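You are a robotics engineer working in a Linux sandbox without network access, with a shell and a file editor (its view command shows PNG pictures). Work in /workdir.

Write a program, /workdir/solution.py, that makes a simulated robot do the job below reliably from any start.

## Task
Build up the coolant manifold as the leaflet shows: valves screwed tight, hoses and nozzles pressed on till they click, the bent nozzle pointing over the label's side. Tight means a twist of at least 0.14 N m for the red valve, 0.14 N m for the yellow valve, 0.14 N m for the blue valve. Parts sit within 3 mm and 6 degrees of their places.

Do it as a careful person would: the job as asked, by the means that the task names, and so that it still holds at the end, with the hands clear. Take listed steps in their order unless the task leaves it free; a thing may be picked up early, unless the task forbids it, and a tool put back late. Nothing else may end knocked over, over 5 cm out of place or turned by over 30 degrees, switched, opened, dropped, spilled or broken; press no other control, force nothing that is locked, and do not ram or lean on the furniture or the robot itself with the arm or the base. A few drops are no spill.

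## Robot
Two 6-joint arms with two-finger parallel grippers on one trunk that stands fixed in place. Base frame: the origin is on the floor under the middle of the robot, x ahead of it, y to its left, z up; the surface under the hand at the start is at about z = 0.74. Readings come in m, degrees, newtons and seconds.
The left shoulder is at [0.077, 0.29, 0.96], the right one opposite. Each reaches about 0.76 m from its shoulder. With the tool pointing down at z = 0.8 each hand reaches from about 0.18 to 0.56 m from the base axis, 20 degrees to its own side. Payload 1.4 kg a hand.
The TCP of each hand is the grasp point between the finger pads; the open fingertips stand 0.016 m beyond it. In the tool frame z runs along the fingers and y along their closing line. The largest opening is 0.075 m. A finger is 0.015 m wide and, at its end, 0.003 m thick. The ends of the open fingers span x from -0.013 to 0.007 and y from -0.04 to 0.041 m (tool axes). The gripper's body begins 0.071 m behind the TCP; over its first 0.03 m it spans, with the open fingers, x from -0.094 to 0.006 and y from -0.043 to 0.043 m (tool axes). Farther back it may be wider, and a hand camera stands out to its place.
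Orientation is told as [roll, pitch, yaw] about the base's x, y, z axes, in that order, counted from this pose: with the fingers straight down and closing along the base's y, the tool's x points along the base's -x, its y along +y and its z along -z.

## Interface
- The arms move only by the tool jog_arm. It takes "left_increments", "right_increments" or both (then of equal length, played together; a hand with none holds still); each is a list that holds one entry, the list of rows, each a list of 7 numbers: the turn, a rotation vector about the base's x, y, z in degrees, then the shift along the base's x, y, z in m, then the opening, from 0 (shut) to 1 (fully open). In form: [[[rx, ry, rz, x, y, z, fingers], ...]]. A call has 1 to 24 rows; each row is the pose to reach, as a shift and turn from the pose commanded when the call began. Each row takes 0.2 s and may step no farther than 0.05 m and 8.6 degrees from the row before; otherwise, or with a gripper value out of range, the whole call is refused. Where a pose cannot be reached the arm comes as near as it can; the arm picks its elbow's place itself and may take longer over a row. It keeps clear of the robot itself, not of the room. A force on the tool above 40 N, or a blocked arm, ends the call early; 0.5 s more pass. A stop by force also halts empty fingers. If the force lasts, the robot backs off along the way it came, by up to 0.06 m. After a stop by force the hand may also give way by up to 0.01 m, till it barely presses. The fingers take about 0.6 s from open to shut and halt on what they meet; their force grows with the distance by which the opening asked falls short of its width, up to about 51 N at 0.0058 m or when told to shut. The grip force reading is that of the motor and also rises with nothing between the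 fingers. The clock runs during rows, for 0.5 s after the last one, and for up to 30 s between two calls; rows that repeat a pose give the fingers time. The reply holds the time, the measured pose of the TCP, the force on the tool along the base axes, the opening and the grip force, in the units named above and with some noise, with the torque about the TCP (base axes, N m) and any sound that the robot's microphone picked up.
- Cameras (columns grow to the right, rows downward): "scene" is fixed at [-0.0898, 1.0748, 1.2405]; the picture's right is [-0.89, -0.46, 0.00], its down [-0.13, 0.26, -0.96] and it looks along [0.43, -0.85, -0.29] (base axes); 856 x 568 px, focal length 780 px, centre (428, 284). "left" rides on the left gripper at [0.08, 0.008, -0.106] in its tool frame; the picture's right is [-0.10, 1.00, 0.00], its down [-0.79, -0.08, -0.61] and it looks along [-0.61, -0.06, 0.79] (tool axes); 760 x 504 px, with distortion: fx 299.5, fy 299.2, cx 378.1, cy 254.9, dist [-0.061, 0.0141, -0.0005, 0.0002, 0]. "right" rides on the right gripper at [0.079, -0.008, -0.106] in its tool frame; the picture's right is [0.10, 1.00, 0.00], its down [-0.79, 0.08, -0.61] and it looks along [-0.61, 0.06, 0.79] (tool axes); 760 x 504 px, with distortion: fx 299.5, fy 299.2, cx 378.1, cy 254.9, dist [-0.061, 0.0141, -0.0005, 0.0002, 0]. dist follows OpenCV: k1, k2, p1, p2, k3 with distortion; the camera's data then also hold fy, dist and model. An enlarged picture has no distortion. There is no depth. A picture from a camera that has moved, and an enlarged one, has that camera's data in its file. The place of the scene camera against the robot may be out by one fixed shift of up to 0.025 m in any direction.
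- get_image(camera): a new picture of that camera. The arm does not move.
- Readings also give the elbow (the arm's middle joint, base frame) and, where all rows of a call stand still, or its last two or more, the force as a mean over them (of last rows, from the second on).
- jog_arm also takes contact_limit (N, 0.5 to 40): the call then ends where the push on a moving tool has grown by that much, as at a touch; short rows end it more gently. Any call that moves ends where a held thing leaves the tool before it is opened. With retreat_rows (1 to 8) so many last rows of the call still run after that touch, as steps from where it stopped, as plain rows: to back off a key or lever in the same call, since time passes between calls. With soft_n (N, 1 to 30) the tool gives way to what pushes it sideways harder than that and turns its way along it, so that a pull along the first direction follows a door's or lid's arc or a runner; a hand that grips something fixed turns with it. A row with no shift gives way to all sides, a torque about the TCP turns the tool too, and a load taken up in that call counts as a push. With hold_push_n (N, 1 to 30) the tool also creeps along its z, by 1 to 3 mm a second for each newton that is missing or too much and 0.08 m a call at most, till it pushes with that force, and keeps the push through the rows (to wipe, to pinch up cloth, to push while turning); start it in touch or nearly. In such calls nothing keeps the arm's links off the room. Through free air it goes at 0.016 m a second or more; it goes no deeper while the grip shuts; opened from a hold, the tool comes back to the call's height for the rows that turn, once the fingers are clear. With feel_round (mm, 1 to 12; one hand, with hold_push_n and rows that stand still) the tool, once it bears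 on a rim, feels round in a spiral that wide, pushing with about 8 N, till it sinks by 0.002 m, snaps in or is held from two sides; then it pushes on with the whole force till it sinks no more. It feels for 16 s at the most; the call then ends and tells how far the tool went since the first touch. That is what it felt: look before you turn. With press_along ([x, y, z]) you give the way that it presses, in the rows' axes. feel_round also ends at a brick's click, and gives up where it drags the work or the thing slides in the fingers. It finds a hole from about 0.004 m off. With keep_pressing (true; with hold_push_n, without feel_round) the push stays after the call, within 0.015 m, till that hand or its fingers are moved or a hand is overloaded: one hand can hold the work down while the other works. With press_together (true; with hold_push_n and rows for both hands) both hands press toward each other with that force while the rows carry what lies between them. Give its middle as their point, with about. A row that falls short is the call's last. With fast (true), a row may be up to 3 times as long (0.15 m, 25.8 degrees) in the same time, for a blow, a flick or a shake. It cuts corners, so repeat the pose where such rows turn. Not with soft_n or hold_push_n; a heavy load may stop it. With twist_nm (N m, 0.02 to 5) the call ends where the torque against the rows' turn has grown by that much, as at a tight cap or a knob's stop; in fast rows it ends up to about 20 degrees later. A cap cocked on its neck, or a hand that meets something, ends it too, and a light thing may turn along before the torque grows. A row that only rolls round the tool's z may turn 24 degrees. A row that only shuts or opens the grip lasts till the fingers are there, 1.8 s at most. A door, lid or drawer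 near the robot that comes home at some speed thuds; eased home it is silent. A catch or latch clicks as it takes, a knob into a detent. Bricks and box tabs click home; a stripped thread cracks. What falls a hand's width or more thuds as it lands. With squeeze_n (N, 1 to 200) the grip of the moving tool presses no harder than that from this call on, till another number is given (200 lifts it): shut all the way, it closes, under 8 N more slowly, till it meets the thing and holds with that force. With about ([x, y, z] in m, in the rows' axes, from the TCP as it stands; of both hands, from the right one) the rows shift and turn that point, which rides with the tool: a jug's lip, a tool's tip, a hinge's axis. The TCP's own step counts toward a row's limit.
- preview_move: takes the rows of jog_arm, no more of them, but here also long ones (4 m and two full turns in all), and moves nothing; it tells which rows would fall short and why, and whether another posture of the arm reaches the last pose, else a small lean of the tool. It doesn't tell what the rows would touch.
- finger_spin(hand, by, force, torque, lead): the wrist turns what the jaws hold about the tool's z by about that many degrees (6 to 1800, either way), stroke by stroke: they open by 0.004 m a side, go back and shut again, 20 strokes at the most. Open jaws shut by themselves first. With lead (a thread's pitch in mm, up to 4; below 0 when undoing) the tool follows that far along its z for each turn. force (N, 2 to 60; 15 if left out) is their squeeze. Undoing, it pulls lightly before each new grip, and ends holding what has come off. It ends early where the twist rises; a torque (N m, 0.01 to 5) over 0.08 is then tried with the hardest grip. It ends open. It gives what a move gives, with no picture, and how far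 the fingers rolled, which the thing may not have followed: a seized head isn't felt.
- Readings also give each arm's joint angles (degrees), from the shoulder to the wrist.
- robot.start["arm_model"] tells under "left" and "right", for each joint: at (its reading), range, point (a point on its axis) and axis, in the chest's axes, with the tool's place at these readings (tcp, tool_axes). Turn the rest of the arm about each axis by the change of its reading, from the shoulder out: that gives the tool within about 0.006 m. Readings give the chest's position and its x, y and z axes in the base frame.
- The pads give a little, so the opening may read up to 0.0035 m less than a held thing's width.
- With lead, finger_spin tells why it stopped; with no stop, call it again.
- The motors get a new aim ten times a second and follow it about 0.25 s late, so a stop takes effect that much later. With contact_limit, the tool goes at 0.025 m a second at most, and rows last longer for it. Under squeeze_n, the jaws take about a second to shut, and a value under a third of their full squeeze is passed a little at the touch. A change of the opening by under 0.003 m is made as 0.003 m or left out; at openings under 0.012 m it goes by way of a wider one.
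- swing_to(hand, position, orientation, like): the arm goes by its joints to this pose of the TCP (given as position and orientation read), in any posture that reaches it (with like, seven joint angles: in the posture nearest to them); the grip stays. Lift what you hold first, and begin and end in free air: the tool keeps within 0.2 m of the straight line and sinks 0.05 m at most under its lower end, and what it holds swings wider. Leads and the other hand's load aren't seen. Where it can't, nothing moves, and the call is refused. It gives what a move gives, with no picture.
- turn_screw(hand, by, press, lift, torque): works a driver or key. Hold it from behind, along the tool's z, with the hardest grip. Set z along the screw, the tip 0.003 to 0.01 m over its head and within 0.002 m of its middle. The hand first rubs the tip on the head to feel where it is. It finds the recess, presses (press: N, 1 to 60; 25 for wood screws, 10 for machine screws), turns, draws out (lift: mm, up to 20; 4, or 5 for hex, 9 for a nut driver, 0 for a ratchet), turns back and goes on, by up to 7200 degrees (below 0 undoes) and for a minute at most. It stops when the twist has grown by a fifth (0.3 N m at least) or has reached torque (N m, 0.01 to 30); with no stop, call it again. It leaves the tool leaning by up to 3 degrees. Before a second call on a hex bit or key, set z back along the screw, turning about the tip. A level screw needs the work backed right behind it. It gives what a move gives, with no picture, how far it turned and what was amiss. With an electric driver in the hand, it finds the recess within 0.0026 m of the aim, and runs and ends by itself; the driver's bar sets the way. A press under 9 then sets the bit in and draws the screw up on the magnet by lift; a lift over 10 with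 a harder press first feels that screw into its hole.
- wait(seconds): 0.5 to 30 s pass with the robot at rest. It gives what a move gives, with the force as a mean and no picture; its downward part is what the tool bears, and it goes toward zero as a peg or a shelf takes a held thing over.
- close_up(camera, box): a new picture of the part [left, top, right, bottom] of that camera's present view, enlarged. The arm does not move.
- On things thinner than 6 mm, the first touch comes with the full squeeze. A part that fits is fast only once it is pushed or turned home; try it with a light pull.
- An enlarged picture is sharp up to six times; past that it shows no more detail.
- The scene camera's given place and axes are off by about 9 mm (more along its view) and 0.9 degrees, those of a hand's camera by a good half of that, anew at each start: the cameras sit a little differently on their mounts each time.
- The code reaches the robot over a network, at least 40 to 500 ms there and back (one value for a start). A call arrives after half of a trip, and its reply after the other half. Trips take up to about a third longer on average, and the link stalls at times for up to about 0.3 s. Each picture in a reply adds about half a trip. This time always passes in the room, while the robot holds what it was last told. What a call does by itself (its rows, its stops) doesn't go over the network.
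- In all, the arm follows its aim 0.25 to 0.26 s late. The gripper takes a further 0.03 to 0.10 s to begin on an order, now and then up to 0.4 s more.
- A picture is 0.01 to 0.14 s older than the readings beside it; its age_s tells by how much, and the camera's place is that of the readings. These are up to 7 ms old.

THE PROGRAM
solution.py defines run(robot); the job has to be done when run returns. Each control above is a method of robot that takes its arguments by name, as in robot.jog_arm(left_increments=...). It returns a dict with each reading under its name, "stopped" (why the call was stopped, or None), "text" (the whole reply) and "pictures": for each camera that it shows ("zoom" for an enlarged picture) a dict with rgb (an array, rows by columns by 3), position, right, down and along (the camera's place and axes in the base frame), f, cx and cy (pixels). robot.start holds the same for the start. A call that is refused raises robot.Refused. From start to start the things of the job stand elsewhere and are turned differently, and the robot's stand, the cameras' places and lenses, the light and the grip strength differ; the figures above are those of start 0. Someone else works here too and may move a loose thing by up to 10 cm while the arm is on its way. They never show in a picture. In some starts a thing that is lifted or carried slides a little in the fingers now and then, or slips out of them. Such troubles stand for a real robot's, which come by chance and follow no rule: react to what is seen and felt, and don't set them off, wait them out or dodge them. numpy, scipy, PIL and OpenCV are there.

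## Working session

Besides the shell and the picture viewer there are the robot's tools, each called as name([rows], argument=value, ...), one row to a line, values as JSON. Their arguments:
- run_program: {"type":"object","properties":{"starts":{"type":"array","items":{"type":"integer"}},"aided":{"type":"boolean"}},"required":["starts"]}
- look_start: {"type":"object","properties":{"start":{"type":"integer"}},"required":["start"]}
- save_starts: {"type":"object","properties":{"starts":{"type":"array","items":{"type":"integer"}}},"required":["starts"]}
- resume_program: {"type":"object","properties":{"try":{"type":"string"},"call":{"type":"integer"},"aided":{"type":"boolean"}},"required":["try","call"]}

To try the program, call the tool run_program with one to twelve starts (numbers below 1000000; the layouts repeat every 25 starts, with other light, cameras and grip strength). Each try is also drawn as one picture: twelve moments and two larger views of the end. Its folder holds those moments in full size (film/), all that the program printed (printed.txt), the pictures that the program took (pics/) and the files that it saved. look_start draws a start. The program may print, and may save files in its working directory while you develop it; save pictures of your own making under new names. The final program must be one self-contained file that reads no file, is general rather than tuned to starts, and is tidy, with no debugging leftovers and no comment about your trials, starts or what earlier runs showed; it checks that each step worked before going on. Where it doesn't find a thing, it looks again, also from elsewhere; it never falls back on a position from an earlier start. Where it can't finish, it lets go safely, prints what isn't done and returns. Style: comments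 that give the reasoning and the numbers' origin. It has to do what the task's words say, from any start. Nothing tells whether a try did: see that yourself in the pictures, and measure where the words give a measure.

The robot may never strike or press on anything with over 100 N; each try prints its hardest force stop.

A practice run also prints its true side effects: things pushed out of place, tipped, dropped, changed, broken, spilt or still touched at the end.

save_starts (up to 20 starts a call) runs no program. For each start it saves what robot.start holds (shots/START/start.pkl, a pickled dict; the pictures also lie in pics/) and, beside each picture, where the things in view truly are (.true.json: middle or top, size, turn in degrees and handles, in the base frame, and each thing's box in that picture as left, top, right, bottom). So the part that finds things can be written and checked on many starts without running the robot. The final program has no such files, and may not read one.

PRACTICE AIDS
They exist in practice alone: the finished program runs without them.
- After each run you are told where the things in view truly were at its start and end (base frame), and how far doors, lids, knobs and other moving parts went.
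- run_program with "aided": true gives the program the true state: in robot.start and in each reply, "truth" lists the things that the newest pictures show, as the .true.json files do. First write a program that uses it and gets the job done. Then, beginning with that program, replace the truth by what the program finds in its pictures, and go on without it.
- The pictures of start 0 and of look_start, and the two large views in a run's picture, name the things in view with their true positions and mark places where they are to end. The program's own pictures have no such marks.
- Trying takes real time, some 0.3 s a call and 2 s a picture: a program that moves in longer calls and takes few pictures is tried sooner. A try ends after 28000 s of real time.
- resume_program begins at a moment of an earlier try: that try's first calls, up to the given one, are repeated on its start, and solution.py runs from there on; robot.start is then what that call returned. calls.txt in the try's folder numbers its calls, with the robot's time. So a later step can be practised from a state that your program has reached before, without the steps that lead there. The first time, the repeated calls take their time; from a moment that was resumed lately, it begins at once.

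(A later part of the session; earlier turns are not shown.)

```bash
cd /workdir/dev; cat hands.py
```

```text
from job import *
#BEGIN
def near(T0, T1, metres=0.02, degrees=14):
    off = departure(T0, T1)
    return np.linalg.norm(off[3:]) < metres and np.degrees(np.linalg.norm(off[:3])) < degrees


class Hands(Eyes):
    """The single steps of the work."""

    def pick(self, kind, plan):
        """Take a loose part by the grasp that plan gives, which is chosen anew after each close look at the part."""
        choice = plan(self.world, self.arms, kind)
        arm = choice.arm
        for looks in range(4):
            T = self.world.loose[kind]
            tool = T @ choice.G
            over = shifted(tool, max(0.045, apply(T, kind.points)[:, 2].max() + 0.02 - lowest_corner(tool, choice.gap)) * UP)
            outlook = plan_outlook(self.world, arm, kind, over)
            if looks and near(arm.tool, outlook):
                break
            arm.opening = min(1.0, (choice.gap + 0.025) / 0.075)
            self.travel(arm, outlook, hold=3)
            self.sight(arm, kind)
            choice = plan(self.world, [arm], kind, over)
            if not choice:
                raise Trouble('the %s lies otherwise than it seemed to' % kind.name)
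        else:
            raise Trouble('no steady grasp was found on the %s' % kind.name)
        if not near(arm.tool, over):
            self.travel(arm, over)
        note('pick', kind.name, arm.hand, 'cost', round(choice.cost, 1), 'gap', choice.gap, 'slant', round(np.degrees(np.arcsin(tool[2, 1]))), 'lean', round(np.degrees(np.arccos(-choice.G[2, 2]))), 'skew', round(np.linalg.norm(rotvec(choice.swing[:3, :3]))), 'q', arm.ik(tool)[0].round())
        arm.opening, way = choice.gap / 0.075, way_in(tool)
        # A slanted grasp scoops the part up. The lower finger has to touch it first, and to stay on the bench: if the
        # upper one touches first, the part rolls under it and lifts the soft arm.
        scoop = abs(tool[2, 1]) > 0.15 and abs(T[2, 2]) < 0.7
        tool = shifted(tool, scoop * 0.2 * (choice.gap - choice.width) * np.sign(tool[2, 1]) * tool[:3, 1])
        start = max(0.022, (over[2, 3] - tool[2, 3]) - 0.025)
        for height, tolerance, tries in ((start, 0.002, 3), (0.008, 0.003, 1), (0.0, 0.0013, 2)):
            arm.settle(shifted(tool, height * way), tolerance=tolerance, tries=tries)
            note('  down', np.round(1000 * arm.miss(shifted(tool, height * way)), 1), self.latest['stopped'] or '', arm.force)
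        peek(arm, 'down')
        if scoop:
            arm.play([arm.bearing(tool, np.zeros(3))(1.5)], hold=1)
            note('  bears', np.round(1000 * arm.miss(tool), 1), arm.force)
            for gap in np.arange(choice.gap - 0.004, choice.width - 0.002, -0.004):
                arm.grip(gap)
            peek(arm, 'closing')
        arm.grip(0.0, rows=3, squeeze_n=200)
        note('  shut', arm.gap, choice.width, np.round(1000 * arm.miss(tool), 1), arm.force)
        peek(arm, 'shut')
        # The pads give 1.5 mm; where they are nearer together than that, they have only nipped the part's rim.
        if arm.gap < (choice.width - 0.0027 if scoop and kind.family == 'nozzle' else 0.003):
            arm.grip(choice.gap)
            arm.line(over)
            raise Trouble('the fingers missed the %s' % kind.name)
        arm.load, arm.hold = kind, inv(arm.tool) @ T @ choice.swing
        arm.hold[1, 3] -= apply(arm.hold, choice.G[2, 3] * UP)[1]
        del self.world.loose[kind]
        arm.line(shifted(arm.tool, 0.06 * UP), step=0.012, hold=2)
        self.check_load(arm)
        peek(arm, 'lifted')
        return arm

    def lay_aside(self, arm):
        """Lay the held part on a free place before the manifold, turned so that it can be taken for fitting."""
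        kind = arm.load
        T = plan_laying(self.world, self.arms, arm, kind, arm.hold)
        if T is None:
            raise Trouble('there is no room to lay the %s down' % kind.name)
        tool = T @ inv(arm.hold)
        note('lay', kind.name, 1000 * apply(T, kind.middle), 'heading', round(np.degrees(np.arctan2(T[1, 2], T[0, 2]))), 'q', arm.ik(tool)[0].round())
        self.travel(arm, shifted(tool, 0.035 * UP), hold=1)
        for height in (0.012, 0.005, 0.001):
            arm.settle(shifted(tool, height * UP), tolerance=0.001, tries=1)
        note('  laid', np.round(1000 * arm.miss(tool), 1), arm.force)
        arm.relax()
        self.check_load(arm)
        self.note_place(kind, arm.tool @ arm.hold)
        arm.load = None
        self.laid[kind] += 1
        arm.grip(arm.gap + 0.007, rows=2)
        arm.opening = min(1.0, (arm.gap + 0.010) / 0.075)
        arm.line(shifted(arm.tool, 0.045 * way_in(arm.tool)), step=0.012)

    def put(self, arm):
        """Set the held part into its port or onto its ball, see that it has gone in, and let it stand there."""
        kind = arm.load
        self.feel(arm, arm.look(apply(arm.tool @ arm.hold, kind.points), 0.008))
        cost, turn = fitting(self.world, arm, kind, inv(arm.hold)[None])
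        note('put', kind.name, cost, turn)
        if not np.isfinite(cost[0]):
            raise Trouble('the %s cannot be fitted as it is held' % kind.name)
        M, seat = self.world.manifold, seat_of(kind) @ about_z(turn[0])
        mouth, rest, arm.clicked = DEPTHS[kind.family], RESTS[kind.family], False
        short, back = 0.0, -unit((M @ seat @ inv(arm.hold))[:3, 2] * [1, 1, 0])

        def goal(height):
            return shifted(M @ seat @ inv(arm.hold), height * UP + short * back)

        def go(height, **options):
            arm.settle(goal(height), arm.hold[:3, 3], **options)
            self.check_load(arm)
            note('  at %.0f' % (1000 * height), 1000 * error(), arm.force, 'click' * arm.clicked)

        def error():
            return (arm.tool @ arm.hold - M @ seat)[:3, 3]

        self.travel(arm, goal(mouth + 0.028), hold=1)
        go(mouth + 0.012, tolerance=0.003, tries=2)
        M = self.aim(arm, M)
        # A picture is least sure along its line of sight, so that is the way along which further tries are spread.
        for short in np.array([0.6 * (kind.family != 'valve'), 1.8, 3.0, -1.0, 1.0, -2.2]) / 1000:
            go(mouth + 0.004, tolerance=0.001, tries=3)
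            M = self.aim(arm, M)
            for _ in range(3):
                go(mouth + 0.0015, tolerance=0.0009, tries=2)
                if np.linalg.norm((error() - short * back)[:2]) < 0.0012:
                    break
            for height in np.linspace(mouth, rest - 0.002, 4 if kind.family == 'hose' else 3)[1:]:
                go(height, tolerance=0.0005, tries=1)
            for force in (2, 4):
                if error()[2] > rest + 0.0015:
                    press = arm.bearing(goal(rest), arm.hold[:3, 3])
                    arm.play([press(force)] * 2 + [press(0.5)], hold=1)
                    note('  nudged', force, 1000 * error(), arm.force, 'click' * arm.clicked)
            M = self.aim(arm, M, apart=False)
            off = error()
            note('  in?', 1000 * off)
            if arm.clicked or off[2] < rest + 0.0025 and np.linalg.norm(off[:2]) < 0.005:
                if kind.family == 'nozzle':
                    self.press(arm, M @ seat)
                return self.let_go(arm, M, kind.round)
            arm.line(shifted(arm.tool, (mouth + 0.005 - off[2]) * UP), hold=1)
        arm.line(shifted(arm.tool, 0.03 * UP))
        raise Trouble('the %s does not go onto its seat' % kind.name)

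    def let_go(self, arm, M, judge=True):
        """Let go of a part on its seat, and judge it if it has clicked."""
        kind, turn = arm.load, turn_of(inv(M) @ arm.tool @ arm.hold)
        if arm.clicked and kind.family != 'valve':
            self.fast.add(kind)
        self.world.placed[kind] = seat_of(kind) @ about_z(turn) if kind in self.fast else resting(kind, turn)
        self.last_seen[kind], arm.load = apply(arm.tool @ arm.hold, kind.middle), None
        arm.relax()
        arm.grip(TOP_GAP, rows=2)
        if judge and kind in self.fast:
            self.gauge(arm, kind, M)
            self.approve(arm, kind)

    def approve(self, arm, kind, share=0.42):
        """A part is done if it has clicked, and was seen to sit and to point within this share of the task's 6 degrees."""
        T = self.world.placed[kind]
        if kind in self.fast and (T - seat_of(kind))[2, 3] < 0.0043 * share and (kind.round or abs(off_turn(kind, turn_of(T))) < 6 * share):
            self.world.built[kind] = seat_of(kind) @ about_z(turn_of(self.world.placed.pop(kind)))
            self.withdraw(arm)
        return kind in self.world.built

    def withdraw(self, arm):
        arm.line(shifted(arm.tool, 0.055 * way_out(arm.tool)), step=0.012)

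    def straddle(self, arm, kind, G, M):
        """Bring the open fingers round a standing part, to the grasp G; the part is measured on the way."""
        def goal():
            return M @ shifted(seat_of(kind), (self.world.placed[kind] - seat_of(kind))[2, 3] * UP) @ G

        if not near(arm.tool, goal(), 0.03, 35):
            for other in self.arms:
                if np.linalg.norm((other.tool - goal())[:3, 3]) < 0.05:
                    self.withdraw(other)
            out = way_out(goal()) * (kind.length - G[2, 3] + 0.025)
            arm.opening = WIDE_GAP / 0.075
            self.travel(arm, shifted(goal(), out), hold=3)
            M = self.gauge(arm, kind, M)
            arm.opening = TOP_GAP / 0.075
            arm.settle(shifted(goal(), 0.5 * out), tolerance=0.003, tries=2)
        arm.line(goal(), step=0.01, hold=2)
        if arm.miss(goal())[2] > 0.012:
            self.withdraw(arm)
            raise Trouble('a finger has come down on the %s' % kind.name)
        return self.gauge(arm, kind, M)

    def nearest_arm(self, kind):
        place = apply(self.world.manifold, seat_of(kind)[:3, 3])
        return min(self.arms, key=lambda arm: np.linalg.norm(arm.tool[:3, 3] - place))

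    def screw(self, kind):
        """Turn a valve down stroke by stroke, till the fingers slip on it under a twist well over the one asked for."""
        plan = plan_screwing(self.world, self.arms, kind, self.nearest_arm(kind))
        if not plan:
            raise Trouble('there is no room to turn the %s' % kind.name)
        arm, lean, first, last = plan
        note('screw', kind.name, arm.hand, lean, first, last)
        seat, heading = seat_of(kind), np.clip(turn_of(inv(self.world.manifold) @ arm.tool @ pose(DOWN)), last + 30, first - 30)
        M = self.straddle(arm, kind, grasp(heading, lean, VALVE_HOLD, across=-0.006), self.world.manifold)
        gauged = heading

        def height():
            return (self.world.placed[kind] - seat)[2, 3]

        def sweep(to, below=0.0, **options):
            """Turn the hand about the valve to this heading; gives the twist that it meets there."""
            nonlocal heading
            headings = np.linspace(heading, to, 2 + int(abs(to - heading) / 7.8))[1:]
            tool = M @ seat @ grasp(headings, lean + 0 * headings, VALVE_HOLD + height() - below + 0 * headings, across=-0.006)
            heading = to if arm.follow(arm.ik(tool)[0], **options) else turn_of(inv(M) @ arm.tool @ pose(DOWN))
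            return arm.twist((M @ seat)[:3, 3])

        def stroke(free, squeeze):
            """One stroke, pressing 1.5 mm down so that the thread takes; whether it ended tight. Slipping fingers walk off
            the valve, so within 1.2 mm of home the twist is read every 35 degrees. It has to be high twice running."""
            sweep(first, hold=1)
            arm.opening, high, options = 0.0, 0, dict(first=2, squeeze_n=squeeze)
            while heading > last + 5 and high < 2:
                leg = min(heading - last, 15 if high else max(35, 360 * (height() - 0.0012) / PITCH))
                twist = sweep(heading - leg, 0.0015, hold=1, **options) - free
                note('  leg', round(leg), round(twist, 2), arm.gap, arm.force, 1000 * (arm.tool - M @ seat @ grasp(heading, lean, VALVE_HOLD + height(), across=-0.006))[:3, 3])
                if arm.gap < 0.012:
                    break
                high, options = high + 1 if twist > TIGHT else 0, {}
                self.world.placed[kind][2, 3] -= np.clip(height(), 0, PITCH * leg / 360)
            arm.grip(VALVE_GAP)
            return high == 2

        free = np.clip(sweep(heading - 25, hold=1), 0, 0.15)
        note('  free', round(free, 2))
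        for squeeze in (38, 38, 45, 50, 50):
            tight = any(stroke(free, squeeze) for _ in range(2 + int(height() / PITCH * 360 / (first - last))))
            sweep(gauged, hold=2)
            M = self.gauge(arm, kind, M)
            if tight and height() < 0.0015:
                self.world.built[kind] = seat
                del self.world.placed[kind]
                return self.withdraw(arm)
            self.world.placed[kind][2, 3] = seat[2, 3] + np.clip(height(), 0, 0.006)
        raise Trouble('the %s does not come tight' % kind.name)

    def press(self, arm, seat):
        """Press the held part down in ever harder pulses till it clicks. If it never does, a light pull tells whether
        it is fast all the same. A nozzle gives to a pull by some millimetres, so it gets a last push after that."""
        kind, point = arm.load, arm.hold[:3, 3]
        before = apply(arm.tool, point)
        press = arm.bearing(pose(arm.tool[:3, :3], arm.tool[:3, 3] + (seat[:3, 3] - before) * [1, 1, 0]), point)
        for force in (14, 18, 22, 26, 30)[kind.family == 'hose':]:
            arm.play([press(force)] * 3 + [press(1)])
            note('  pressed', force, 1000 * (apply(arm.tool, point) - before), arm.force, 'click' * arm.clicked, arm.gap)
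            self.check_load(arm)
            if arm.clicked or kind in self.fast:
                return
            if seat[2, 3] - apply(arm.tool, point)[2] > 0.008:
                break
        low = apply(arm.tool, point)[2]
        arm.play([press(0), press(-3), press(-6)], hold=2, step=0.02)
        note('  pulled', round(1000 * (apply(arm.tool, point)[2] - low), 1), arm.force, self.latest['stopped'] or '', arm.gap)
        self.check_load(arm)
        if apply(arm.tool, point)[2] - low > 0.006:
            self.world.placed.pop(kind, None)
            arm.line(shifted(arm.tool, 0.02 * UP), hold=2)
            raise Trouble('the %s came off at a light pull' % kind.name)
        arm.play([press(0)] + [press(18)] * 3 + [press(1)])
        self.fast.add(kind)

    def press_from_above(self, kind):
        """Take a part that stands on its ball from above, turn it to point as it should, and press it home."""
        M, height = self.world.manifold, top_hold(kind)
        for _ in range(6):
            plan = plan_pressing(self.world, self.arms, kind, turn_of(self.world.placed[kind]), self.nearest_arm(kind))
            if not plan:
                break
            arm, lean, start, low, high = plan
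            note('above', kind.name, arm.hand, lean, start, low, high)
            M = self.straddle(arm, kind, grasp(start, lean, height, 0.007), M)
            if self.approve(arm, kind):
                return
            T = self.world.placed[kind]
            turn = 0.0 if kind.round else np.clip(-off_turn(kind, turn_of(T)), low - start, high - start)
            upright = M @ pose(p=T[:3, 3])
            arm.settle(upright @ grasp(start, lean, height, 0.007), tolerance=0.0012, tries=3)
            arm.load, arm.hold, arm.clicked = kind, inv(arm.tool) @ upright @ about_z(turn_of(T)), False
            arm.grip(0.0, rows=3, squeeze_n=200)
            note('  shut', arm.gap, 'turn', round(turn, 1), 1000 * arm.miss(upright @ grasp(start, lean, height, 0.007)))
            self.check_load(arm)
            if abs(turn) > 1:
                tool = upright @ about_z(np.linspace(0, turn, 2 + int(abs(turn) / 7))[1:]) @ inv(upright) @ arm.tool
                arm.follow(arm.ik(shifted(tool, -0.001 * UP))[0], hold=2)
            if kind not in self.fast or (T - seat_of(kind))[2, 3] > 0.001:
                self.press(arm, M @ seat_of(kind))
            self.let_go(arm, M)
            if kind in self.world.built:
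                return
        raise Trouble('the %s does not come to sit and point right' % kind.name)


TRIES = 24


class Job(Hands):
    """The order of the work, and what to do when a step fails."""

    def move_aside(self, kind):
        self.lay_aside(self.pick(kind, plan_any))

    def make_room(self, kind, place):
        """Move the loose part that lies nearest to this place, other than this kind."""
        distances = {other: np.linalg.norm(apply(T, other.middle) - place) for other, T in self.world.loose.items() if other is not kind}
        for other in sorted(distances, key=distances.get):
            if distances[other] < 0.16 and plan_any(self.world, self.arms, other):
                return self.move_aside(other)
        raise Trouble('no hand can get at the %s' % kind.name)

    def pick_early(self):
        """Fetch, while that is still easy, one part that the parts fitted before it would put out of reach."""
        waiting = [kind for kind in KINDS if kind not in self.world.built]
        for n, kind in enumerate(waiting):
            if n and kind in self.world.loose:
                later = self.world.supposing(built={other: seat_of(other) for other in waiting[:n]})
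                now, then = plan_any(self.world, self.arms, kind), plan_any(later, self.arms, kind)
                if now and (not then or then.cost > now.cost + 5):
                    note('early', kind.name, now.cost, then and then.cost)
                    self.move_aside(kind)
                    return True
        return False

    def advance(self, kind, tries):
        """One step toward having this part fast, from wherever it is now."""
        world = self.world
        for arm in self.arms:
            if arm.load:
                return self.lay_aside(arm)
        if self.lost:
            return self.search(min(self.lost, key=KINDS.index))
        if kind in world.placed:
            return self.screw(kind) if kind.family == 'valve' else self.press_from_above(kind)
        if not tries and kind in (VALVES[0], HOSES[0], NOZZLES[0]):
            for _ in range(4):
                if not self.pick_early():
                    break
        direct, other = plan_direct(world, self.arms, kind), plan_any(world, self.arms, kind)
        note('next', kind.name, direct and round(direct.cost, 1), other and round(other.cost, 1))
        if direct and direct.cost < 20 + 12 * self.laid[kind]:
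            self.put(self.pick(kind, plan_direct))
        elif not other:
            self.make_room(kind, self.last_seen[kind])
        elif not any(np.isfinite(lean_costs(world, arm, kind, HOLDS[kind.family][0] / 1000)[LEANS > kind.tilt - 40]).any() for arm in self.arms):
            self.make_room(kind, apply(world.manifold, seat_of(kind)[:3, 3]) - [0.08, 0, 0])
        else:
            self.move_aside(kind)

    def fit_part(self, kind):
        """Work on a part till it is done. A step that could not even begin may rest on a false reading of where the
        part is, so it is sought anew; the third such step ends the work."""
        idle = 0
        for tries in range(TRIES):
            if kind in self.world.built or idle == 3:
                break
            clock = self.latest['time']
            try:
                self.advance(kind, tries)
            except Trouble as trouble:
                print('%s: %s' % (kind.name, trouble))
                note('TROUBLE', trouble)
                if self.latest['time'] == clock or kind in self.lost and 'nowhere' in str(trouble):
                    idle += 1
                    self.lost.add(kind)
            checkpoint(self, '%03d' % STATE['n'])
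        if kind not in self.world.built:
            raise Trouble('the %s could not be fitted' % kind.name)

    def inspect(self, kind):
        """A last look at a nozzle, from 0.1 m off. If a later step has moved it, it no longer counts as done."""
        tool = self.world.manifold @ seat_of(kind) @ grasp(np.arange(-40, 41, 20.0), np.full(5, 20.0), np.full(5, 0.05), 0.06)
        arm = max(self.arms, key=lambda arm: arm.ik(tool)[1].max() + 10 * (arm is self.nearest_arm(kind)))
        arm.opening = 1.0
        self.travel(arm, tool[arm.ik(tool)[1].argmax()], hold=3)
        self.world.placed[kind] = self.world.built.pop(kind)
        self.gauge(arm, kind, self.world.manifold)
        self.approve(arm, kind, 0.7)

    def build(self):
        for kind in KINDS:
            self.fit_part(kind)
        for kind in NOZZLES:
            try:
                self.inspect(kind)
            except Trouble as trouble:
                print('%s: %s' % (kind.name, trouble))
                note('TROUBLE', trouble)
            self.fit_part(kind)
```

```bash
cd /workdir/dev; cat dry.py; cat dbg.py y2.py; cat mk.py b.sh both.sh
```

```text
"""Kinematic dry run of the whole job from the saved surveys: vision is replaced by the believed poses."""
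import sys,pickle,time,traceback; sys.path.insert(0,'/workdir/dev')
import job,hands,core,plan
from hands import *
job.Job=job.Eyes
VERB='-v' in sys.argv
LOG=[]
class Dry:
    class Refused(Exception): pass
    def __init__(s,J): s.J=J; s.t=0; s.calls=0; s.worst=(1,''); s.cmd={}; s.events=[]
    def reply(s,**k):
        s.calls+=1; return dict(stopped=None,heard='',text='',time=s.t,**k)
    def swing_to(s,hand,position,orientation,like):
        s.cmd[hand]=pose(Rotation.from_euler('xyz',orientation,degrees=True).as_matrix()@DOWN,position); s.t+=1; return s.reply()
    def jog_arm(s,**kw):
        hand=[h for h in SIDE if h+'_increments' in kw][0]; arm=[a for a in s.J.arms if a.hand==hand][0]
        rows=np.array(kw[hand+'_increments'][0]); assert 1<=len(rows)<=24, len(rows)
        prev=np.zeros(7)
        for x in rows:
            assert np.linalg.norm(x[3:6]-prev[3:6])<=0.05 and np.linalg.norm(rotvec(rot(x[:3])@rot(prev[:3]).T))<=8.6; assert 0<=x[6]<=1; prev=x
        s.t+=0.2*len(rows)+1.0
        T0=s.cmd[hand]; P=pose(rot(rows[:,:3])@T0[:3,:3],T0[:3,3]+rows[:,3:6]); s.cmd[hand]=P[-1]
        fn=[f.name for f in traceback.extract_stack() if f.filename.endswith(('hands.py','job.py'))]
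        r={}; heard=''
        read=arm.read; reads=[]
        if 'press' in fn: heard='snap'; reads=[read]
        else:
            for q in ik(hand,P)[0]:
                middle,band=arm.friction(read); read=np.clip(read,q-middle-band,q-middle+band); reads.append(read)
        T=fk(hand,reads[-1])[0]
        r[hand+'_position']=list(T[:3,3]); r[hand+'_orientation']=list(Rotation.from_matrix(T[:3,:3]@DOWN).as_euler('xyz',degrees=True))
        gap=r[hand+'_finger_gap']=max(x[6]*0.075,0.021)
        r[hand+'_force']=[0,0,0]; w=s.J.world
        tight=any((T_-seat_of(k))[2,3]<0.0005 for k,T_ in w.placed.items())
        r[hand+'_torque']=[0,0,0.4 if tight else 0.05]
        tools=arm.fk(true_joints(np.array(reads),arm.way,arm.errors))
        near=[k for k,T_ in list(w.loose.items())+[(k,w.manifold@T_) for k,T_ in {**w.placed,**w.built}.items()] if fn[-1] not in('travel','park') and np.linalg.norm(apply(T_,k.middle)-tools[:,:3,3],axis=1).min()<0.035 and (k is s.kind or k in column_of(s.kind))]
        room=w.clearance(arm,tools,hand_balls(gap),near,floor=False).min()
        if room<0.002: s.events.append('%s/%s %.0f'%(s.kind.name,'.'.join(fn[-2:]),1000*room))
        out=s.reply(**r); out['heard']=heard; return out
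def getJ(s):
    J=pickle.load(open(f'/tmp/J{s}.pkl','rb'))
    J.world.loose={[k for k in KINDS if k.name==kk.name][0]:T for kk,T in J.world.loose.items()}
    J.__class__=hands.Job; J.world.placed={}; J.lost=set(); J.fast=set(); J.laid=dict.fromkeys(KINDS,0); J.last_seen={k:apply(T,k.middle) for k,T in J.world.loose.items()}
    D=Dry(J); J.latest={}; D.kind=KINDS[0]
    for a in J.arms:
        a.both=J.arms; a.anchored=True; a.robot,a.latest,a.load,a.hold,a.clicked=D,J.latest,None,None,False
        q=PARK*[SIDE[a.hand],1,1,1,1,1]; T=fk(a.hand,q)[0]; a.command=q; D.cmd[a.hand]=T; a.opening=1.0
        J.latest.update({a.hand+'_joint angles':[0]*7,a.hand+'_position':list(T[:3,3]),a.hand+'_orientation':list(Rotation.from_matrix(T[:3,:3]@DOWN).as_euler('xyz',degrees=True)),a.hand+'_finger_gap':0.075,a.hand+'_force':[0,0,0],'stopped':None,'time':0})
    return J,D
def note(*a):
    LOG.append(a)
    if VERB and not str(a[0]).startswith('  '): print('[%d %.0f]'%(D.calls,D.t),*a)
core.lag=lambda *a:None
for m in (job,hands,core): m.note=note; m.show=m.peek=lambda *a:None; m.checkpoint=lambda *a,**k:None; m.STATE=dict(n=0); m.print=lambda *a:None
def look(s,*a,**k): s.robot.t+=0.4; s.robot.calls+=1
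Arm.look=look
def sight(s,arm,kind): arm.look()
Eyes.sight=sight
Eyes.feel=lambda s,*a,**k:None
def aim(s,arm,M,apart=True): arm.look(); return M
Eyes.aim=aim
def gauge(s,arm,kind,M): arm.look(); return M
Eyes.gauge=gauge
def search(s,kind): raise Trouble('search '+kind.name)
Eyes.search=search
_pick=Hands.pick
def pick(s,kind,*a): D.kind=kind; return _pick(s,kind,*a)
Hands.pick=pick
_adv=hands.Job.advance
def adv(s,kind,*a): D.kind=kind; return _adv(s,kind,*a)
hands.Job.advance=adv
if __name__=='__main__':
  np.set_printoptions(precision=2,suppress=True,linewidth=200)
  for s in [int(a) for a in sys.argv[1:] if a[0]!='-']:
    J,D=getJ(s); LOG.clear(); t0=time.time(); res='ok'
    try: J.build()
    except Trouble as e: res=str(e)
    except Exception: res=' | '.join(traceback.format_exc().splitlines()[-4:])
    c=lambda w:sum(a[0]==w for a in LOG)
    print('L%d'%s,res,'cpu %.0f sim %.0f calls %d'%(time.time()-t0,D.t,D.calls),'lays',c('lay'),'above',c('above'),'early',[a[1] for a in LOG if a[0]=='early'],'risky',['%s %.0f s%d'%(a[1],a[4],a[8]) for a in LOG if a[0]=='pick' and abs(a[8])>15],
          'trouble',sorted({str(a[1]) for a in LOG if a[0]=='TROUBLE'}),'touch',sorted(set(D.events))[:8],flush=True)
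#BEGIN
import os, sys, io, traceback
np.set_printoptions(precision=2, suppress=True, linewidth=200)
OUT = open('out.txt', 'w'); STATE = dict(n=0, t=0.0, pics=0)
def note(*a):
    print('[%d %.0fs]' % (STATE['n'], STATE['t']), *a, file=OUT); OUT.flush()
def show(tag, view, items, hidden=None):
    img = view.rgb.astype('u1').copy()
    if hidden is not None:
        img[cv2.morphologyEx(hidden, cv2.MORPH_GRADIENT, np.ones((2, 2), 'u1')) > 0] = (255, 255, 255)
    for body, X in items: overlay(view, body, X, hidden, img)
    cv2.putText(img, '%d %s' % (STATE['n'], tag), (8, 24), 0, 0.8, (255, 255, 0), 2)
    cv2.imwrite('v%03d_%s.jpg' % (STATE['n'], tag), img[..., ::-1])
    pickle.dump(dict(hand=view.arm.hand, gap=view.gap, way=view.way, read=view.read, jpg=cv2.imencode('.jpg', view.rgb.astype('u1'), [cv2.IMWRITE_JPEG_QUALITY, 97])[1], f=view.f, centre=view.centre, dist=view.dist,
                     items=[X for _, X in items], errors=view.arm.errors), open('d%03d_%s.pkl' % (STATE['n'], tag), 'wb'))
def peek(arm, tag):
    if not STATE.get('peek') or tag in ('bears', 'lifted'): return
    c = arm.robot.start['pictures'].get('scene') or STATE['scene']
    P = apply(inv(camera_pose(c)), arm.tool[:3, 3]); u, v = P[:2] / P[2] * c['f'] + [c['cx'], c['cy']]
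    a = arm.robot.close_up(camera='scene', box=[int(u - 71), int(v - 52), int(u + 71), int(v + 42)])['pictures']['zoom']['rgb']
    b = arm.look(arm.tool[None, :3, 3], 0.035).rgb.astype('u1')
    img = np.hstack([cv2.resize(a, (760, 504)), cv2.resize(b, (760, 504))]); cv2.putText(img, '%d %s' % (STATE['n'], tag), (8, 24), 0, 0.8, (255, 255, 0), 2)
    cv2.imwrite('p%03d_%s.jpg' % (STATE['n'], tag), img[..., ::-1])
def lag(arm, command, reply):
    d = departure(fk(arm.hand, arm.read)[0], fk(arm.hand, command)[0])
    print(STATE['n'], arm.hand, round(1000 * np.linalg.norm(d[3:]), 1), round(np.degrees(np.linalg.norm(d[:3])), 1), int(bool(reply['stopped'])), *(command - arm.read).round(2), *arm.read.round(1), file=LAGS); LAGS.flush()
LAGS = open('lags.txt', 'w')
class Rec:
    def __init__(s, robot): s.robot, s.start, s.Refused = robot, robot.start, robot.Refused; s.log = open('replies.txt', 'w')
    def __getattr__(s, name):
        f = getattr(s.robot, name)
        def g(**k):
            r = f(**k)
            if name != 'preview_move': STATE['n'] += 1
            STATE['t'] = r.get('time', STATE['t'])
            print('###', STATE['n'], name, {a: b for a, b in k.items() if 'increments' not in a}, '\n', r.get('text'), file=s.log); s.log.flush()
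            return r
        return g
class P(pickle.Pickler):
    def persistent_id(s, o):
        if isinstance(o, Kind): return ('kind', KINDS.index(o))
        if isinstance(o, np.ndarray) and o.ndim == 3 and o.shape == (320, 560, 4) and os.path.exists('votes.npy') and STATE.get('votes') == float(o.sum()): return ('votes', os.path.abspath('votes.npy'))
        if isinstance(o, Rec): return ('robot', 0)
        if isinstance(o, np.ndarray) and o.ndim == 3 and o.size > 300000 and o.shape[2] != 4: return ('none', 0)
def checkpoint(job, name, **extra):
    import gzip
    if not os.path.exists('votes.npy'): np.save('votes.npy', job.world.clutter.votes); STATE['votes'] = float(job.world.clutter.votes.sum())
    d, job.world.clutter.distances = job.world.clutter.distances, None
    with gzip.open('ck_%s.pkl' % name, 'wb', 1) as f:
        P(f).dump(dict(state=dict(STATE), job=job.__dict__, **extra))
    job.world.clutter.distances = d
def restore(cls, robot, path):
    class U(pickle.Unpickler):
        def persistent_load(s, i): return KINDS[i[1]] if i[0] == 'kind' else robot if i[0] == 'robot' else np.load(os.path.dirname(path) + '/votes.npy') if i[0] == 'votes' else None
        def find_class(s, m, n): return globals()[n] if n in globals() and not m.startswith(('numpy', 'builtins')) else super().find_class(m, n)
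    import gzip
    d = U(gzip.open(path, 'rb')).load(); STATE.update(d.pop('state'))
    job = cls.__new__(cls); job.__dict__.update(d.pop('job'))
    job.world.clutter.distances = None; job.world.clutter.grid = Clutter().grid
    return job, d
import types
_m = types.ModuleType('devsol'); sys.modules['devsol'] = _m
for _n, _c in list(globals().items()):
    if isinstance(_c, type) and _c.__module__ == __name__: _c.__module__ = 'devsol'; setattr(_m, _n, _c)
def run(robot):
    try: go(Rec(robot))
    except Exception: note(traceback.format_exc())
def resume(robot):
    t=robot.start['time']; path=None
    for run_ in open('/workdir/dev/resume.txt').read().split():
        for line in open('/workdir/runs/%s/calls.txt'%run_):
            w=line.split()
            if w[0].isdigit() and abs(float(w[1])-t)<0.11 and os.path.exists('/workdir/runs/%s/ck_%03d.pkl'%(run_,int(w[0]))): path='/workdir/runs/%s/ck_%03d.pkl'%(run_,int(w[0]))
    note('resume',t,path)
    J=restore(Job,robot,path)[0]; J.__dict__.setdefault('laid',dict.fromkeys(KINDS,0)); return J
def truth(arm,name):
    r=arm.robot.get_image(camera=arm.hand)
    t=r.get('truth'); t=t.get('things',t) if isinstance(t,dict) else t
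    note('   TRUTH',[(x['centre'],x['yaw'],x.get('tilt')) for x in t if name in x['name']])
def go(robot):
    if robot.start['time']>1: J=resume(robot)
    else: J=Job(robot); J.survey(); checkpoint(J,'%03d'%STATE['n'])
    try: J.build()
    finally:
        for a in J.arms: J.park(a)
import sys
out=''
for f in sys.argv[1:]:
    s=open('/workdir/dev/'+f+'.py').read()
    if '#BEGIN' in s: s=s[s.index('#BEGIN')+6:]
    if '#STOP' in s: s=s[:s.index('#STOP')]
    out+=s+'\n'
open('/workdir/solution.py','w').write(out)
#!/bin/bash
python3 /workdir/dev/mk.py kin vis shapes core calib parts world plan job hands dbg "$@" && python3 -m py_compile /workdir/solution.py && echo built
#!/bin/bash
export OMP_NUM_THREADS=1 OPENBLAS_NUM_THREADS=1
(python3 $1 0 1 2 3 4 5 6 7 8 9 10 11 12 > /tmp/a.txt 2>&1 &  python3 $1 13 14 15 16 17 18 19 20 21 22 23 24 > /tmp/b.txt 2>&1; wait); cat /tmp/a.txt /tmp/b.txt | cut -c1-${2:-260}
```

```bash
cd /workdir/dev; cat core.py; cat kin.py
```

```text
from shapes import *
import itertools
#BEGIN
BAND = np.array([0.37, 0.42, 0.45, 1.15, 1.15, 0.9])
DRAG = np.array([0, 0.15, 0.125, 0, 0, 0])
BIAS = np.array([0, -0.025, -0.035, 0, -0.15, 0])
STIFFNESS = np.radians([80, 80, 80, 10, 10, 10])
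SUBSETS = np.array(list(itertools.product((0, 1), repeat=6)), float)
PARK = np.array([35.0, 0.0, 100.0, 70.0, 0.0, 0.0])
APEX = np.array([0.0047, 0.0025, 0.016])


def rows_between(T0, poses):
    return np.concatenate([rotvec(poses[:, :3, :3] @ T0[:3, :3].T), poses[:, :3, 3] - T0[:3, 3]], 1)


def subdivide(hand, qs, step, turn):
    out = [qs[0]]
    for a, b in zip(qs[:-1], qs[1:]):
        n = 1
        while True:
            Q = a + np.linspace(0, 1, n + 1)[:, None] * (b - a)
            P = fk(hand, Q)[0]
            over = max(np.linalg.norm(np.diff(P[:, :3, 3], axis=0), axis=1).max() / step,
                       np.linalg.norm(rotvec(P[1:, :3, :3] @ np.swapaxes(P[:-1, :3, :3], 1, 2)), axis=1).max() / turn)
            if over < 1:
                break
            n = max(n + 1, int(n * over))
        out += list(Q[1:])
    return np.array(out)


def between(T0, T1, step=0.01, turn=3.0):
    """Poses along the straight way from T0 to T1, without T0."""
    spin, shift = rotvec(T1[:3, :3] @ T0[:3, :3].T), T1[:3, 3] - T0[:3, 3]
    n = int(np.ceil(max(1, np.linalg.norm(shift) / step, np.linalg.norm(spin) / turn)))
    k = np.arange(1, n + 1)[:, None] / n
    return pose(rot(spin * k) @ T0[:3, :3], T0[:3, 3] + shift * k)


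def camera_pose(data):
    u, _, v = np.linalg.svd(np.array([data['right'], data['down'], data['along']]).T)
    return pose(u @ v, data['position'])


class View(Picture):
    """A picture of a hand's camera, with the arm's state when it was taken."""

    def __init__(self, arm, data):
        super().__init__(data, arm.cast)
        self.arm, self.gap, self.way = arm, arm.gap, arm.way
        self.read = ik(arm.hand, camera_pose(data) @ inv(arm.read_mount))[0]

    @property
    def tool(self):
        return true_tool(self.arm.hand, true_joints(self.read, self.way, self.arm.errors), self.arm.errors)

    @property
    def camera(self):
        return self.tool @ self.arm.mount

    @property
    def hidden(self):
        return silhouette(self, gripper(self.gap, 2.0 if self.arm.tips is not None else 5.0), inv(self.arm.mount))

    def onto(self, uv, z):
        """Where the rays through these pixels meet the level z."""
        C = self.camera
        d = self.ray(uv) @ C[:3, :3].T
        return C[:3, 3] + d * ((z - C[2, 3]) / np.minimum(d[..., 2], -0.02))[..., None]


ERROR_SPREAD = np.array([1.2, 1.2, 1.2, 4, 2, 3] + [0.6] * 3 + [4, 4, 6] + [18, 4, 8])
MASSES = (0.6, 1.0, 0.4, 0.9)
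SAG = np.array([0, 0.06, 0.04, 0.2, 0.16, 0])
SLACK = np.array([0, 0, 0, 0.09, 0.13, 0])
PLAY = 0.09


def jacobian(q):
    """Axes and places of the six joints, and the places of the four links' weights."""
    T, elbow, wrist = fk('left', q)
    a = np.radians(q)
    out = np.stack([np.cos(a[..., 0]), np.sin(a[..., 0]), 0 * a[..., 0]], -1)
    across, pitch = np.cross(UP, out), a[..., 1:4].sum(-1, keepdims=True)
    shoulder = np.array([0.06, 0.3, 0.96]) + 0.02 * out
    hand, centre = (T[..., :3, 3] + T[..., :3, :3] @ p for p in (WRIST_IN_TOOL, [-0.035, 0, -0.1]))
    axes = np.stack([UP + 0 * out, across, across, across, np.cos(pitch) * out - np.sin(pitch) * UP, T[..., :3, 2]], -2)
    places = np.stack([shoulder - 0.02 * out, shoulder, elbow, wrist, hand, hand], -2) - T[..., None, :3, 3]
    weights = np.stack([(shoulder + elbow) / 2, (elbow + wrist) / 2, (wrist + hand) / 2, centre], -2) - T[..., None, :3, 3]
    return axes, places, weights


def gravity(q):
    """The torque (N m) of the links' weight about each joint."""
    axes, places, weights = jacobian(q)
    arms = np.cross(weights[..., None, :, :] - places[..., None, :], -UP)
    carried = np.arange(4) >= np.array([0, 0, 1, 2, 3, 3])[:, None]
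    return 9.81 * (np.einsum('...jkc,...jc->...jk', arms, axes) * carried * MASSES).sum(-1)


def yielding(q, lever):
    """For a newton pressed down at this offset from the TCP: the joints' give in degrees, and that point's in mm."""
    axes, places, _ = jacobian(q)
    torque = -np.cross(axes, lever[..., None, :] - places) @ UP
    return torque / STIFFNESS, 1000 * np.radians(torque ** 2 / STIFFNESS).sum(-1)


def true_joints(read, way, errors):
    load = gravity(read)
    return read + errors[:6] + SAG * (load - [0, 4, 3, 0.5, 0, 0]) + SLACK * np.tanh(load / 0.1) - PLAY * way


def true_tool(hand, q, errors):
    return shifted(fk(hand, q)[0], errors[12:] / 1000)


def true_mount(read_mount, errors):
    return read_mount @ pose(rot(errors[6:9]), errors[9:12] / 1000)


class Arm:
    def __init__(self, robot, hand, latest, both):
        self.robot, self.hand, self.latest, self.both = robot, hand, latest, both
        first = robot.start['pictures'][hand]
        self.read_mount = inv(read_pose(robot.start, hand)) @ camera_pose(first)
        self.cast = colour_cast(first['rgb'])
        self.lens = Picture(first, self.cast)
        self.errors, self.tips = np.zeros(15), None
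        self.opening, self.command, self.anchored, self.clicked = 1.0, self.read, False, False
        self.load = self.hold = None
        self.band, self.bias = BAND.copy(), np.zeros(6)

    def call(self, name, **arguments):
        """A stop, or a row out of reach, changes the commanded poses, which are then known only roughly."""
        reply = getattr(self.robot, name)(**arguments)
        self.latest.update(reply)
        self.clicked |= any(sound in str(reply.get('heard')) for sound in ('snap', 'click'))
        if reply['stopped'] or 'out of reach' in reply['text']:
            note('STOP', reply['stopped'] or 'out of reach', self.read.round())
            for arm in self.both:
                arm.command, arm.anchored = arm.read, False
        return reply

    @property
    def read(self):
        return ik(self.hand, read_pose(self.latest, self.hand))[0]

    @property
    def q(self):
        return true_joints(self.read, self.way, self.errors)

    def friction(self, q):
        """The middle and the half width of the band within which the command moves without moving the joint."""
        load = gravity(q)
        return self.bias + BIAS * load, self.band + DRAG * np.abs(load)

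    @property
    def way(self):
        read = self.read
        middle, band = self.friction(read)
        return np.clip((self.command - read - middle) / band, -1, 1)

    @property
    def tool(self):
        return self.fk(self.q)

    def fk(self, q):
        return true_tool(self.hand, q, self.errors)

    def ik(self, T):
        q, margin = ik(self.hand, shifted(T, -self.errors[12:] / 1000))
        read = q - self.errors[:6]
        return q, np.minimum(margin, np.minimum(read - LIMITS[:, 0], LIMITS[:, 1] - read).min(-1))

    def joints(self, T, point=np.zeros(3)):
        """Joint angles for T. Where the wrist is at its limit the tool leans, but this point of it still gets there."""
        low, high = LIMITS[:, 0] + 2 + np.maximum(self.errors[:6], 0), LIMITS[:, 1] - 2 + np.minimum(self.errors[:6], 0)
        q = np.clip(self.ik(T)[0], low, high)
        for _ in range(3):
            tool, (axes, places, _) = self.fk(q), jacobian(q)
            J = np.radians(np.cross(axes, tool[:3, :3] @ point - places))[:3]
            q[:3] += np.linalg.solve(J @ J.T + 0.0003 ** 2 * np.eye(3), J @ (apply(T, point) - apply(tool, point)))
            q = np.clip(q, low, high)
        return q

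    @property
    def mount(self):
        return true_mount(self.read_mount, self.errors)

    @property
    def gap(self):
        return self.latest[self.hand + '_finger_gap']

    @property
    def force(self):
        return np.array(self.latest[self.hand + '_force'])

    def anchor(self):
        """Rows count from the last command. Where that is in doubt, swing to the present pose, which is given outright."""
        if not self.anchored:
            q = self.read + self.friction(self.read)[0]
            T = fk(self.hand, q)[0]
            angles = Rotation.from_matrix(T[:3, :3] @ DOWN).as_euler('xyz', degrees=True)
            try:
                if not self.call('swing_to', hand=self.hand, position=T[:3, 3].tolist(), orientation=angles.tolist(),
                                 like=list(self.latest[self.hand + '_joint angles']))['stopped']:
                    self.command, self.anchored = q, True
            except self.robot.Refused as refusal:
                note('swing refused', refusal)

    def play(self, commands, step=0.045, turn=8.2, first=0, hold=0, **options):
        """Send a path of joint commands as rows; first and hold are rows that stand still before and after it.
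        Returns whether all rows ran as told."""
        self.anchor()
        commands = np.clip(commands, LIMITS[:, 0] + 0.5, LIMITS[:, 1] - 0.5)
        path = subdivide(self.hand, [self.command] + list(commands), step, turn)
        path = np.concatenate([path[:1]] * first + [path] + [path[-1:]] * hold)
        poses = fk(self.hand, path)[0]
        for k in range(0, len(poses) - 1, 24):
            rows = [[*map(float, row), float(self.opening)] for row in rows_between(poses[k], poses[k + 1:k + 25])]
            self.command = path[k + len(rows)]
            reply = self.call('jog_arm', **{self.hand + '_increments': [rows]}, **options)
            lag(self, path[k + len(rows)], reply)
            if reply['stopped'] or 'out of reach' in reply['text']:
                return False
        return True

    def follow(self, qs, **options):
        """Take the true joints through these angles; each command leads by the friction that it has to overcome."""
        self.anchor()
        start, read, way = self.q, self.read, self.way
        at, lead, commands = start, self.command - read, []
        for q in qs:
            moves = np.abs(q - at) > 0.03
            wanted = np.where(moves, np.sign(q - at), way)
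            middle, band = self.friction(q)
            anew = moves & ((wanted * way < 0.6) | (np.abs(q - start) > 3) | (np.abs(lead - middle) > 2 * band))
            lead, at, way = np.where(anew, middle + wanted * band, lead), np.where(moves, q, at), wanted
            commands.append(at - (true_joints(at - self.errors[:6], way, self.errors) - at + self.errors[:6]) + lead)
        done = self.play(commands, **options)
        miss = self.command - self.read - middle - way * band
        if done and self.anchored and options.get('hold') and np.abs(miss).max() < 1.2:
            miss = miss * (moves & (np.abs(at - start) > 1))
            self.bias, self.band = self.bias + 0.15 * miss, np.clip(self.band + 0.15 * way * miss, 0.4 * BAND, 1.8 * BAND)
        return done

    def line(self, T, step=0.02, turn=5.0, **options):
        return self.follow([self.joints(P) for P in between(self.tool, T, step, turn)], **options)

    def nearest(self, T, point=np.zeros(3), give=0.05):
        """Joint angles that bring this point of the tool to where T has it. A joint that has to turn back lands
        0.22 degrees off, one that goes on 0.07, so joints stay still where a small turn of the tool does as well
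        (a turn counts as the way it makes at a lever of give)."""
        q, tool = self.q, self.tool
        axes, places, _ = jacobian(q)
        J = np.radians(np.c_[np.cross(axes, tool[:3, :3] @ point - places), give * axes]).T
        exact = self.joints(T, point) - q
        moves = (np.linalg.pinv(J * SUBSETS[:, None]) @ (J @ exact)) * SUBSETS
        scatter = np.where(np.sign(moves) * self.way > 0.6, 0.07, 0.22) * SUBSETS
        cost = (((moves - exact) @ J.T) ** 2).sum(1) + scatter ** 2 @ (J ** 2).sum(0)
        return q + moves[cost.argmin()]

    def miss(self, T, point=np.zeros(3)):
        return apply(self.tool, point) - apply(T, point)

    def settle(self, T, point=np.zeros(3), tolerance=0.0008, tries=4, **options):
        """Go the short way to T, and on till the readings agree."""
        for _ in range(tries):
            q = self.nearest(T, point)
            turned = np.linalg.norm(departure(T, self.tool)[:3])
            if np.linalg.norm(self.miss(T, point)) < tolerance and turned < 0.03 or np.abs(q - self.q).max() < 0.03:
                break
            steps = 1 + int(np.linalg.norm(self.miss(T, point)) / 0.012)
            self.follow(np.linspace(self.q, q, steps + 1)[1:], hold=2, **options)

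    def bearing(self, T, point):
        """A function that gives the command under which this point of the tool, held at T, presses down with a force."""
        q = self.ik(T)[0]
        per_newton = yielding(q, T[:3, :3] @ point)[0]
        middle, band = self.friction(q)
        rest = q - (self.q - self.read) + middle
        return lambda force: rest + np.sign(per_newton * force) * band * np.minimum(1, np.abs(per_newton) / 0.1) + per_newton * force

    def relax(self):
        """Take back whatever the command presses with, so that the hand stays put when it lets go."""
        self.play([self.read + self.friction(self.read)[0]])

    def twist(self, point):
        """The torque that the tool meets about the vertical through this point."""
        return (np.array(self.latest[self.hand + '_torque']) + np.cross(self.tool[:3, 3] - point, self.force))[2]

    def grip(self, gap, rows=1, **options):
        self.opening = min(1.0, gap / 0.075)
        self.anchor()
        return self.play([self.command] * rows, **options)

    def look(self, points=None, border=0.01):
        """The whole picture, or an enlargement of the part of it that holds these points."""
        if points is None:
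            return View(self, self.call('get_image', camera=self.hand)['pictures'][self.hand])
        P = apply(inv(self.tool @ self.mount), points)
        depth = np.maximum(P[:, 2:], 0.02)
        uv, room = P[:, :2] / depth * self.lens.f + self.lens.centre, border / depth * self.lens.f
        low, high = (uv - room).min(0), (uv + room).max(0)
        half = self.lens.size / 2 * np.clip(((high - low) / self.lens.size).max(), 1 / 6, 1)
        middle = np.clip((low + high) / 2, half, self.lens.size - half)
        box = [int(v) for v in np.r_[middle - half, middle + half]]
        return View(self, self.call('close_up', camera=self.hand, box=box)['pictures']['zoom'])
import numpy as np, cv2, pickle, time, itertools, copy
from scipy.spatial.transform import Rotation

UP = np.array([0.0, 0.0, 1.0])
TABLE = 0.74
SIDE = {'left': 1.0, 'right': -1.0}
DOWN = np.diag([-1.0, 1.0, -1.0])

def unit(v):
    v = np.asarray(v, float)
    return v / np.linalg.norm(v, axis=-1, keepdims=True)

def rot(vector_deg):
    return Rotation.from_rotvec(vector_deg, degrees=True).as_matrix()

def rotvec(R):
    return Rotation.from_matrix(R).as_rotvec(degrees=True)

def pose(R=None, p=None):
    R = np.eye(3) if R is None else np.asarray(R)
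    p = np.zeros(3) if p is None else np.asarray(p)
    T = np.zeros(np.broadcast_shapes(R.shape[:-2], p.shape[:-1]) + (4, 4))
    T[..., :3, :3], T[..., :3, 3], T[..., 3, 3] = R, p, 1.0
    return T

inv = np.linalg.inv

def apply(T, P):
    return np.asarray(P) @ np.swapaxes(T[..., :3, :3], -1, -2) + (T[..., None, :3, 3] if T.ndim > 2 else T[:3, 3])

def shifted(T, d):
    T = T.copy(); T[..., :3, 3] += d
    return T

UPPER, FORE, FORE_BEND, WRIST = 0.264, 0.2522, 13.76, 0.074
WRIST_IN_TOOL = np.array([-0.044, 0.0, -0.1663])
LIMITS = np.array([[-148, 148], [-88, 118], [13.76, 175], [-88, 81], [-88, 88], [-118, 118]], float)

def fk(hand, q):
    q = np.asarray(q, float)
    a = np.radians(q)
    zero = np.zeros(q.shape[:-1])
    er = np.stack([np.cos(a[..., 0]), np.sin(a[..., 0]), zero], -1)
    et = np.cross(UP, er)
    def ray(t): return np.sin(t)[..., None] * er + np.cos(t)[..., None] * UP
    pitch = a[..., 1] + a[..., 2] + a[..., 3]
    shoulder = np.array([0.06, 0.3 * SIDE[hand], 0.96]) + 0.02 * er
    elbow = shoulder + UPPER * ray(a[..., 1])
    wrist = elbow + FORE * ray(a[..., 1] + a[..., 2] - np.radians(FORE_BEND))
    R = np.stack([ray(pitch + np.pi / 2), et, ray(pitch)], -1)
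    R = R @ Rotation.from_euler('XZ', a[..., 4:6].reshape(-1, 2)).as_matrix().reshape(R.shape)
    return pose(R, wrist + WRIST * ray(pitch) - R @ WRIST_IN_TOOL), elbow, wrist

def ik(hand, T):
    R = T[..., :3, :3]
    w = T[..., :3, 3] + R @ WRIST_IN_TOOL - [0.06, 0.3 * SIDE[hand], 0.96]
    q1 = np.arctan2(w[..., 1], w[..., 0])
    er = np.stack([np.cos(q1), np.sin(q1), 0 * q1], -1)
    z = R[..., :, 2]
    q5 = np.arcsin(np.clip(-(z * np.cross(UP, er)).sum(-1), -1, 1))
    pitch = np.arctan2((z * er).sum(-1), z[..., 2]) % (2 * np.pi)
    n5 = np.cos(pitch)[..., None] * er - np.sin(pitch)[..., None] * UP
    q6 = np.arctan2(-(R[..., :, 1] * n5).sum(-1), (R[..., :, 0] * n5).sum(-1))
    r = np.hypot(w[..., 0], w[..., 1]) - 0.02 - WRIST * np.sin(pitch)
    h = w[..., 2] - WRIST * np.cos(pitch)
    span = np.hypot(r, h)
    bend = np.arccos(np.clip((span ** 2 - UPPER ** 2 - FORE ** 2) / (2 * UPPER * FORE), -1, 1))
    q2 = np.arctan2(r, h) - np.arctan2(FORE * np.sin(bend), UPPER + FORE * np.cos(bend))
    q3 = bend + np.radians(FORE_BEND)
    q = np.degrees(np.stack([q1, q2, q3, pitch - q2 - q3, q5, q6], -1))
    room = np.minimum(q - LIMITS[:, 0], LIMITS[:, 1] - q)
    room[..., 2] = np.minimum(LIMITS[2, 1] - q[..., 2], (UPPER + FORE - span) * 500)
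    return q, room.min(-1)

def read_pose(reply, hand):
    R = Rotation.from_euler('xyz', reply[hand + '_orientation'], degrees=True).as_matrix() @ DOWN
    return pose(R, reply[hand + '_position'])

def read_joints(reply, hand):
    a = np.array(reply[hand + '_joint angles'], float)
    s = -SIDE[hand]
    return np.array([s * a[0], a[1], a[3], a[4], s * (a[5] - 90), s * a[6]])

def tool_pose(p, heading=0.0, lean=0.0, side=0.0):
    return pose(rot([0, 0, heading]) @ rot([side, 0, 0]) @ rot([0, -lean, 0]) @ DOWN, p)
```

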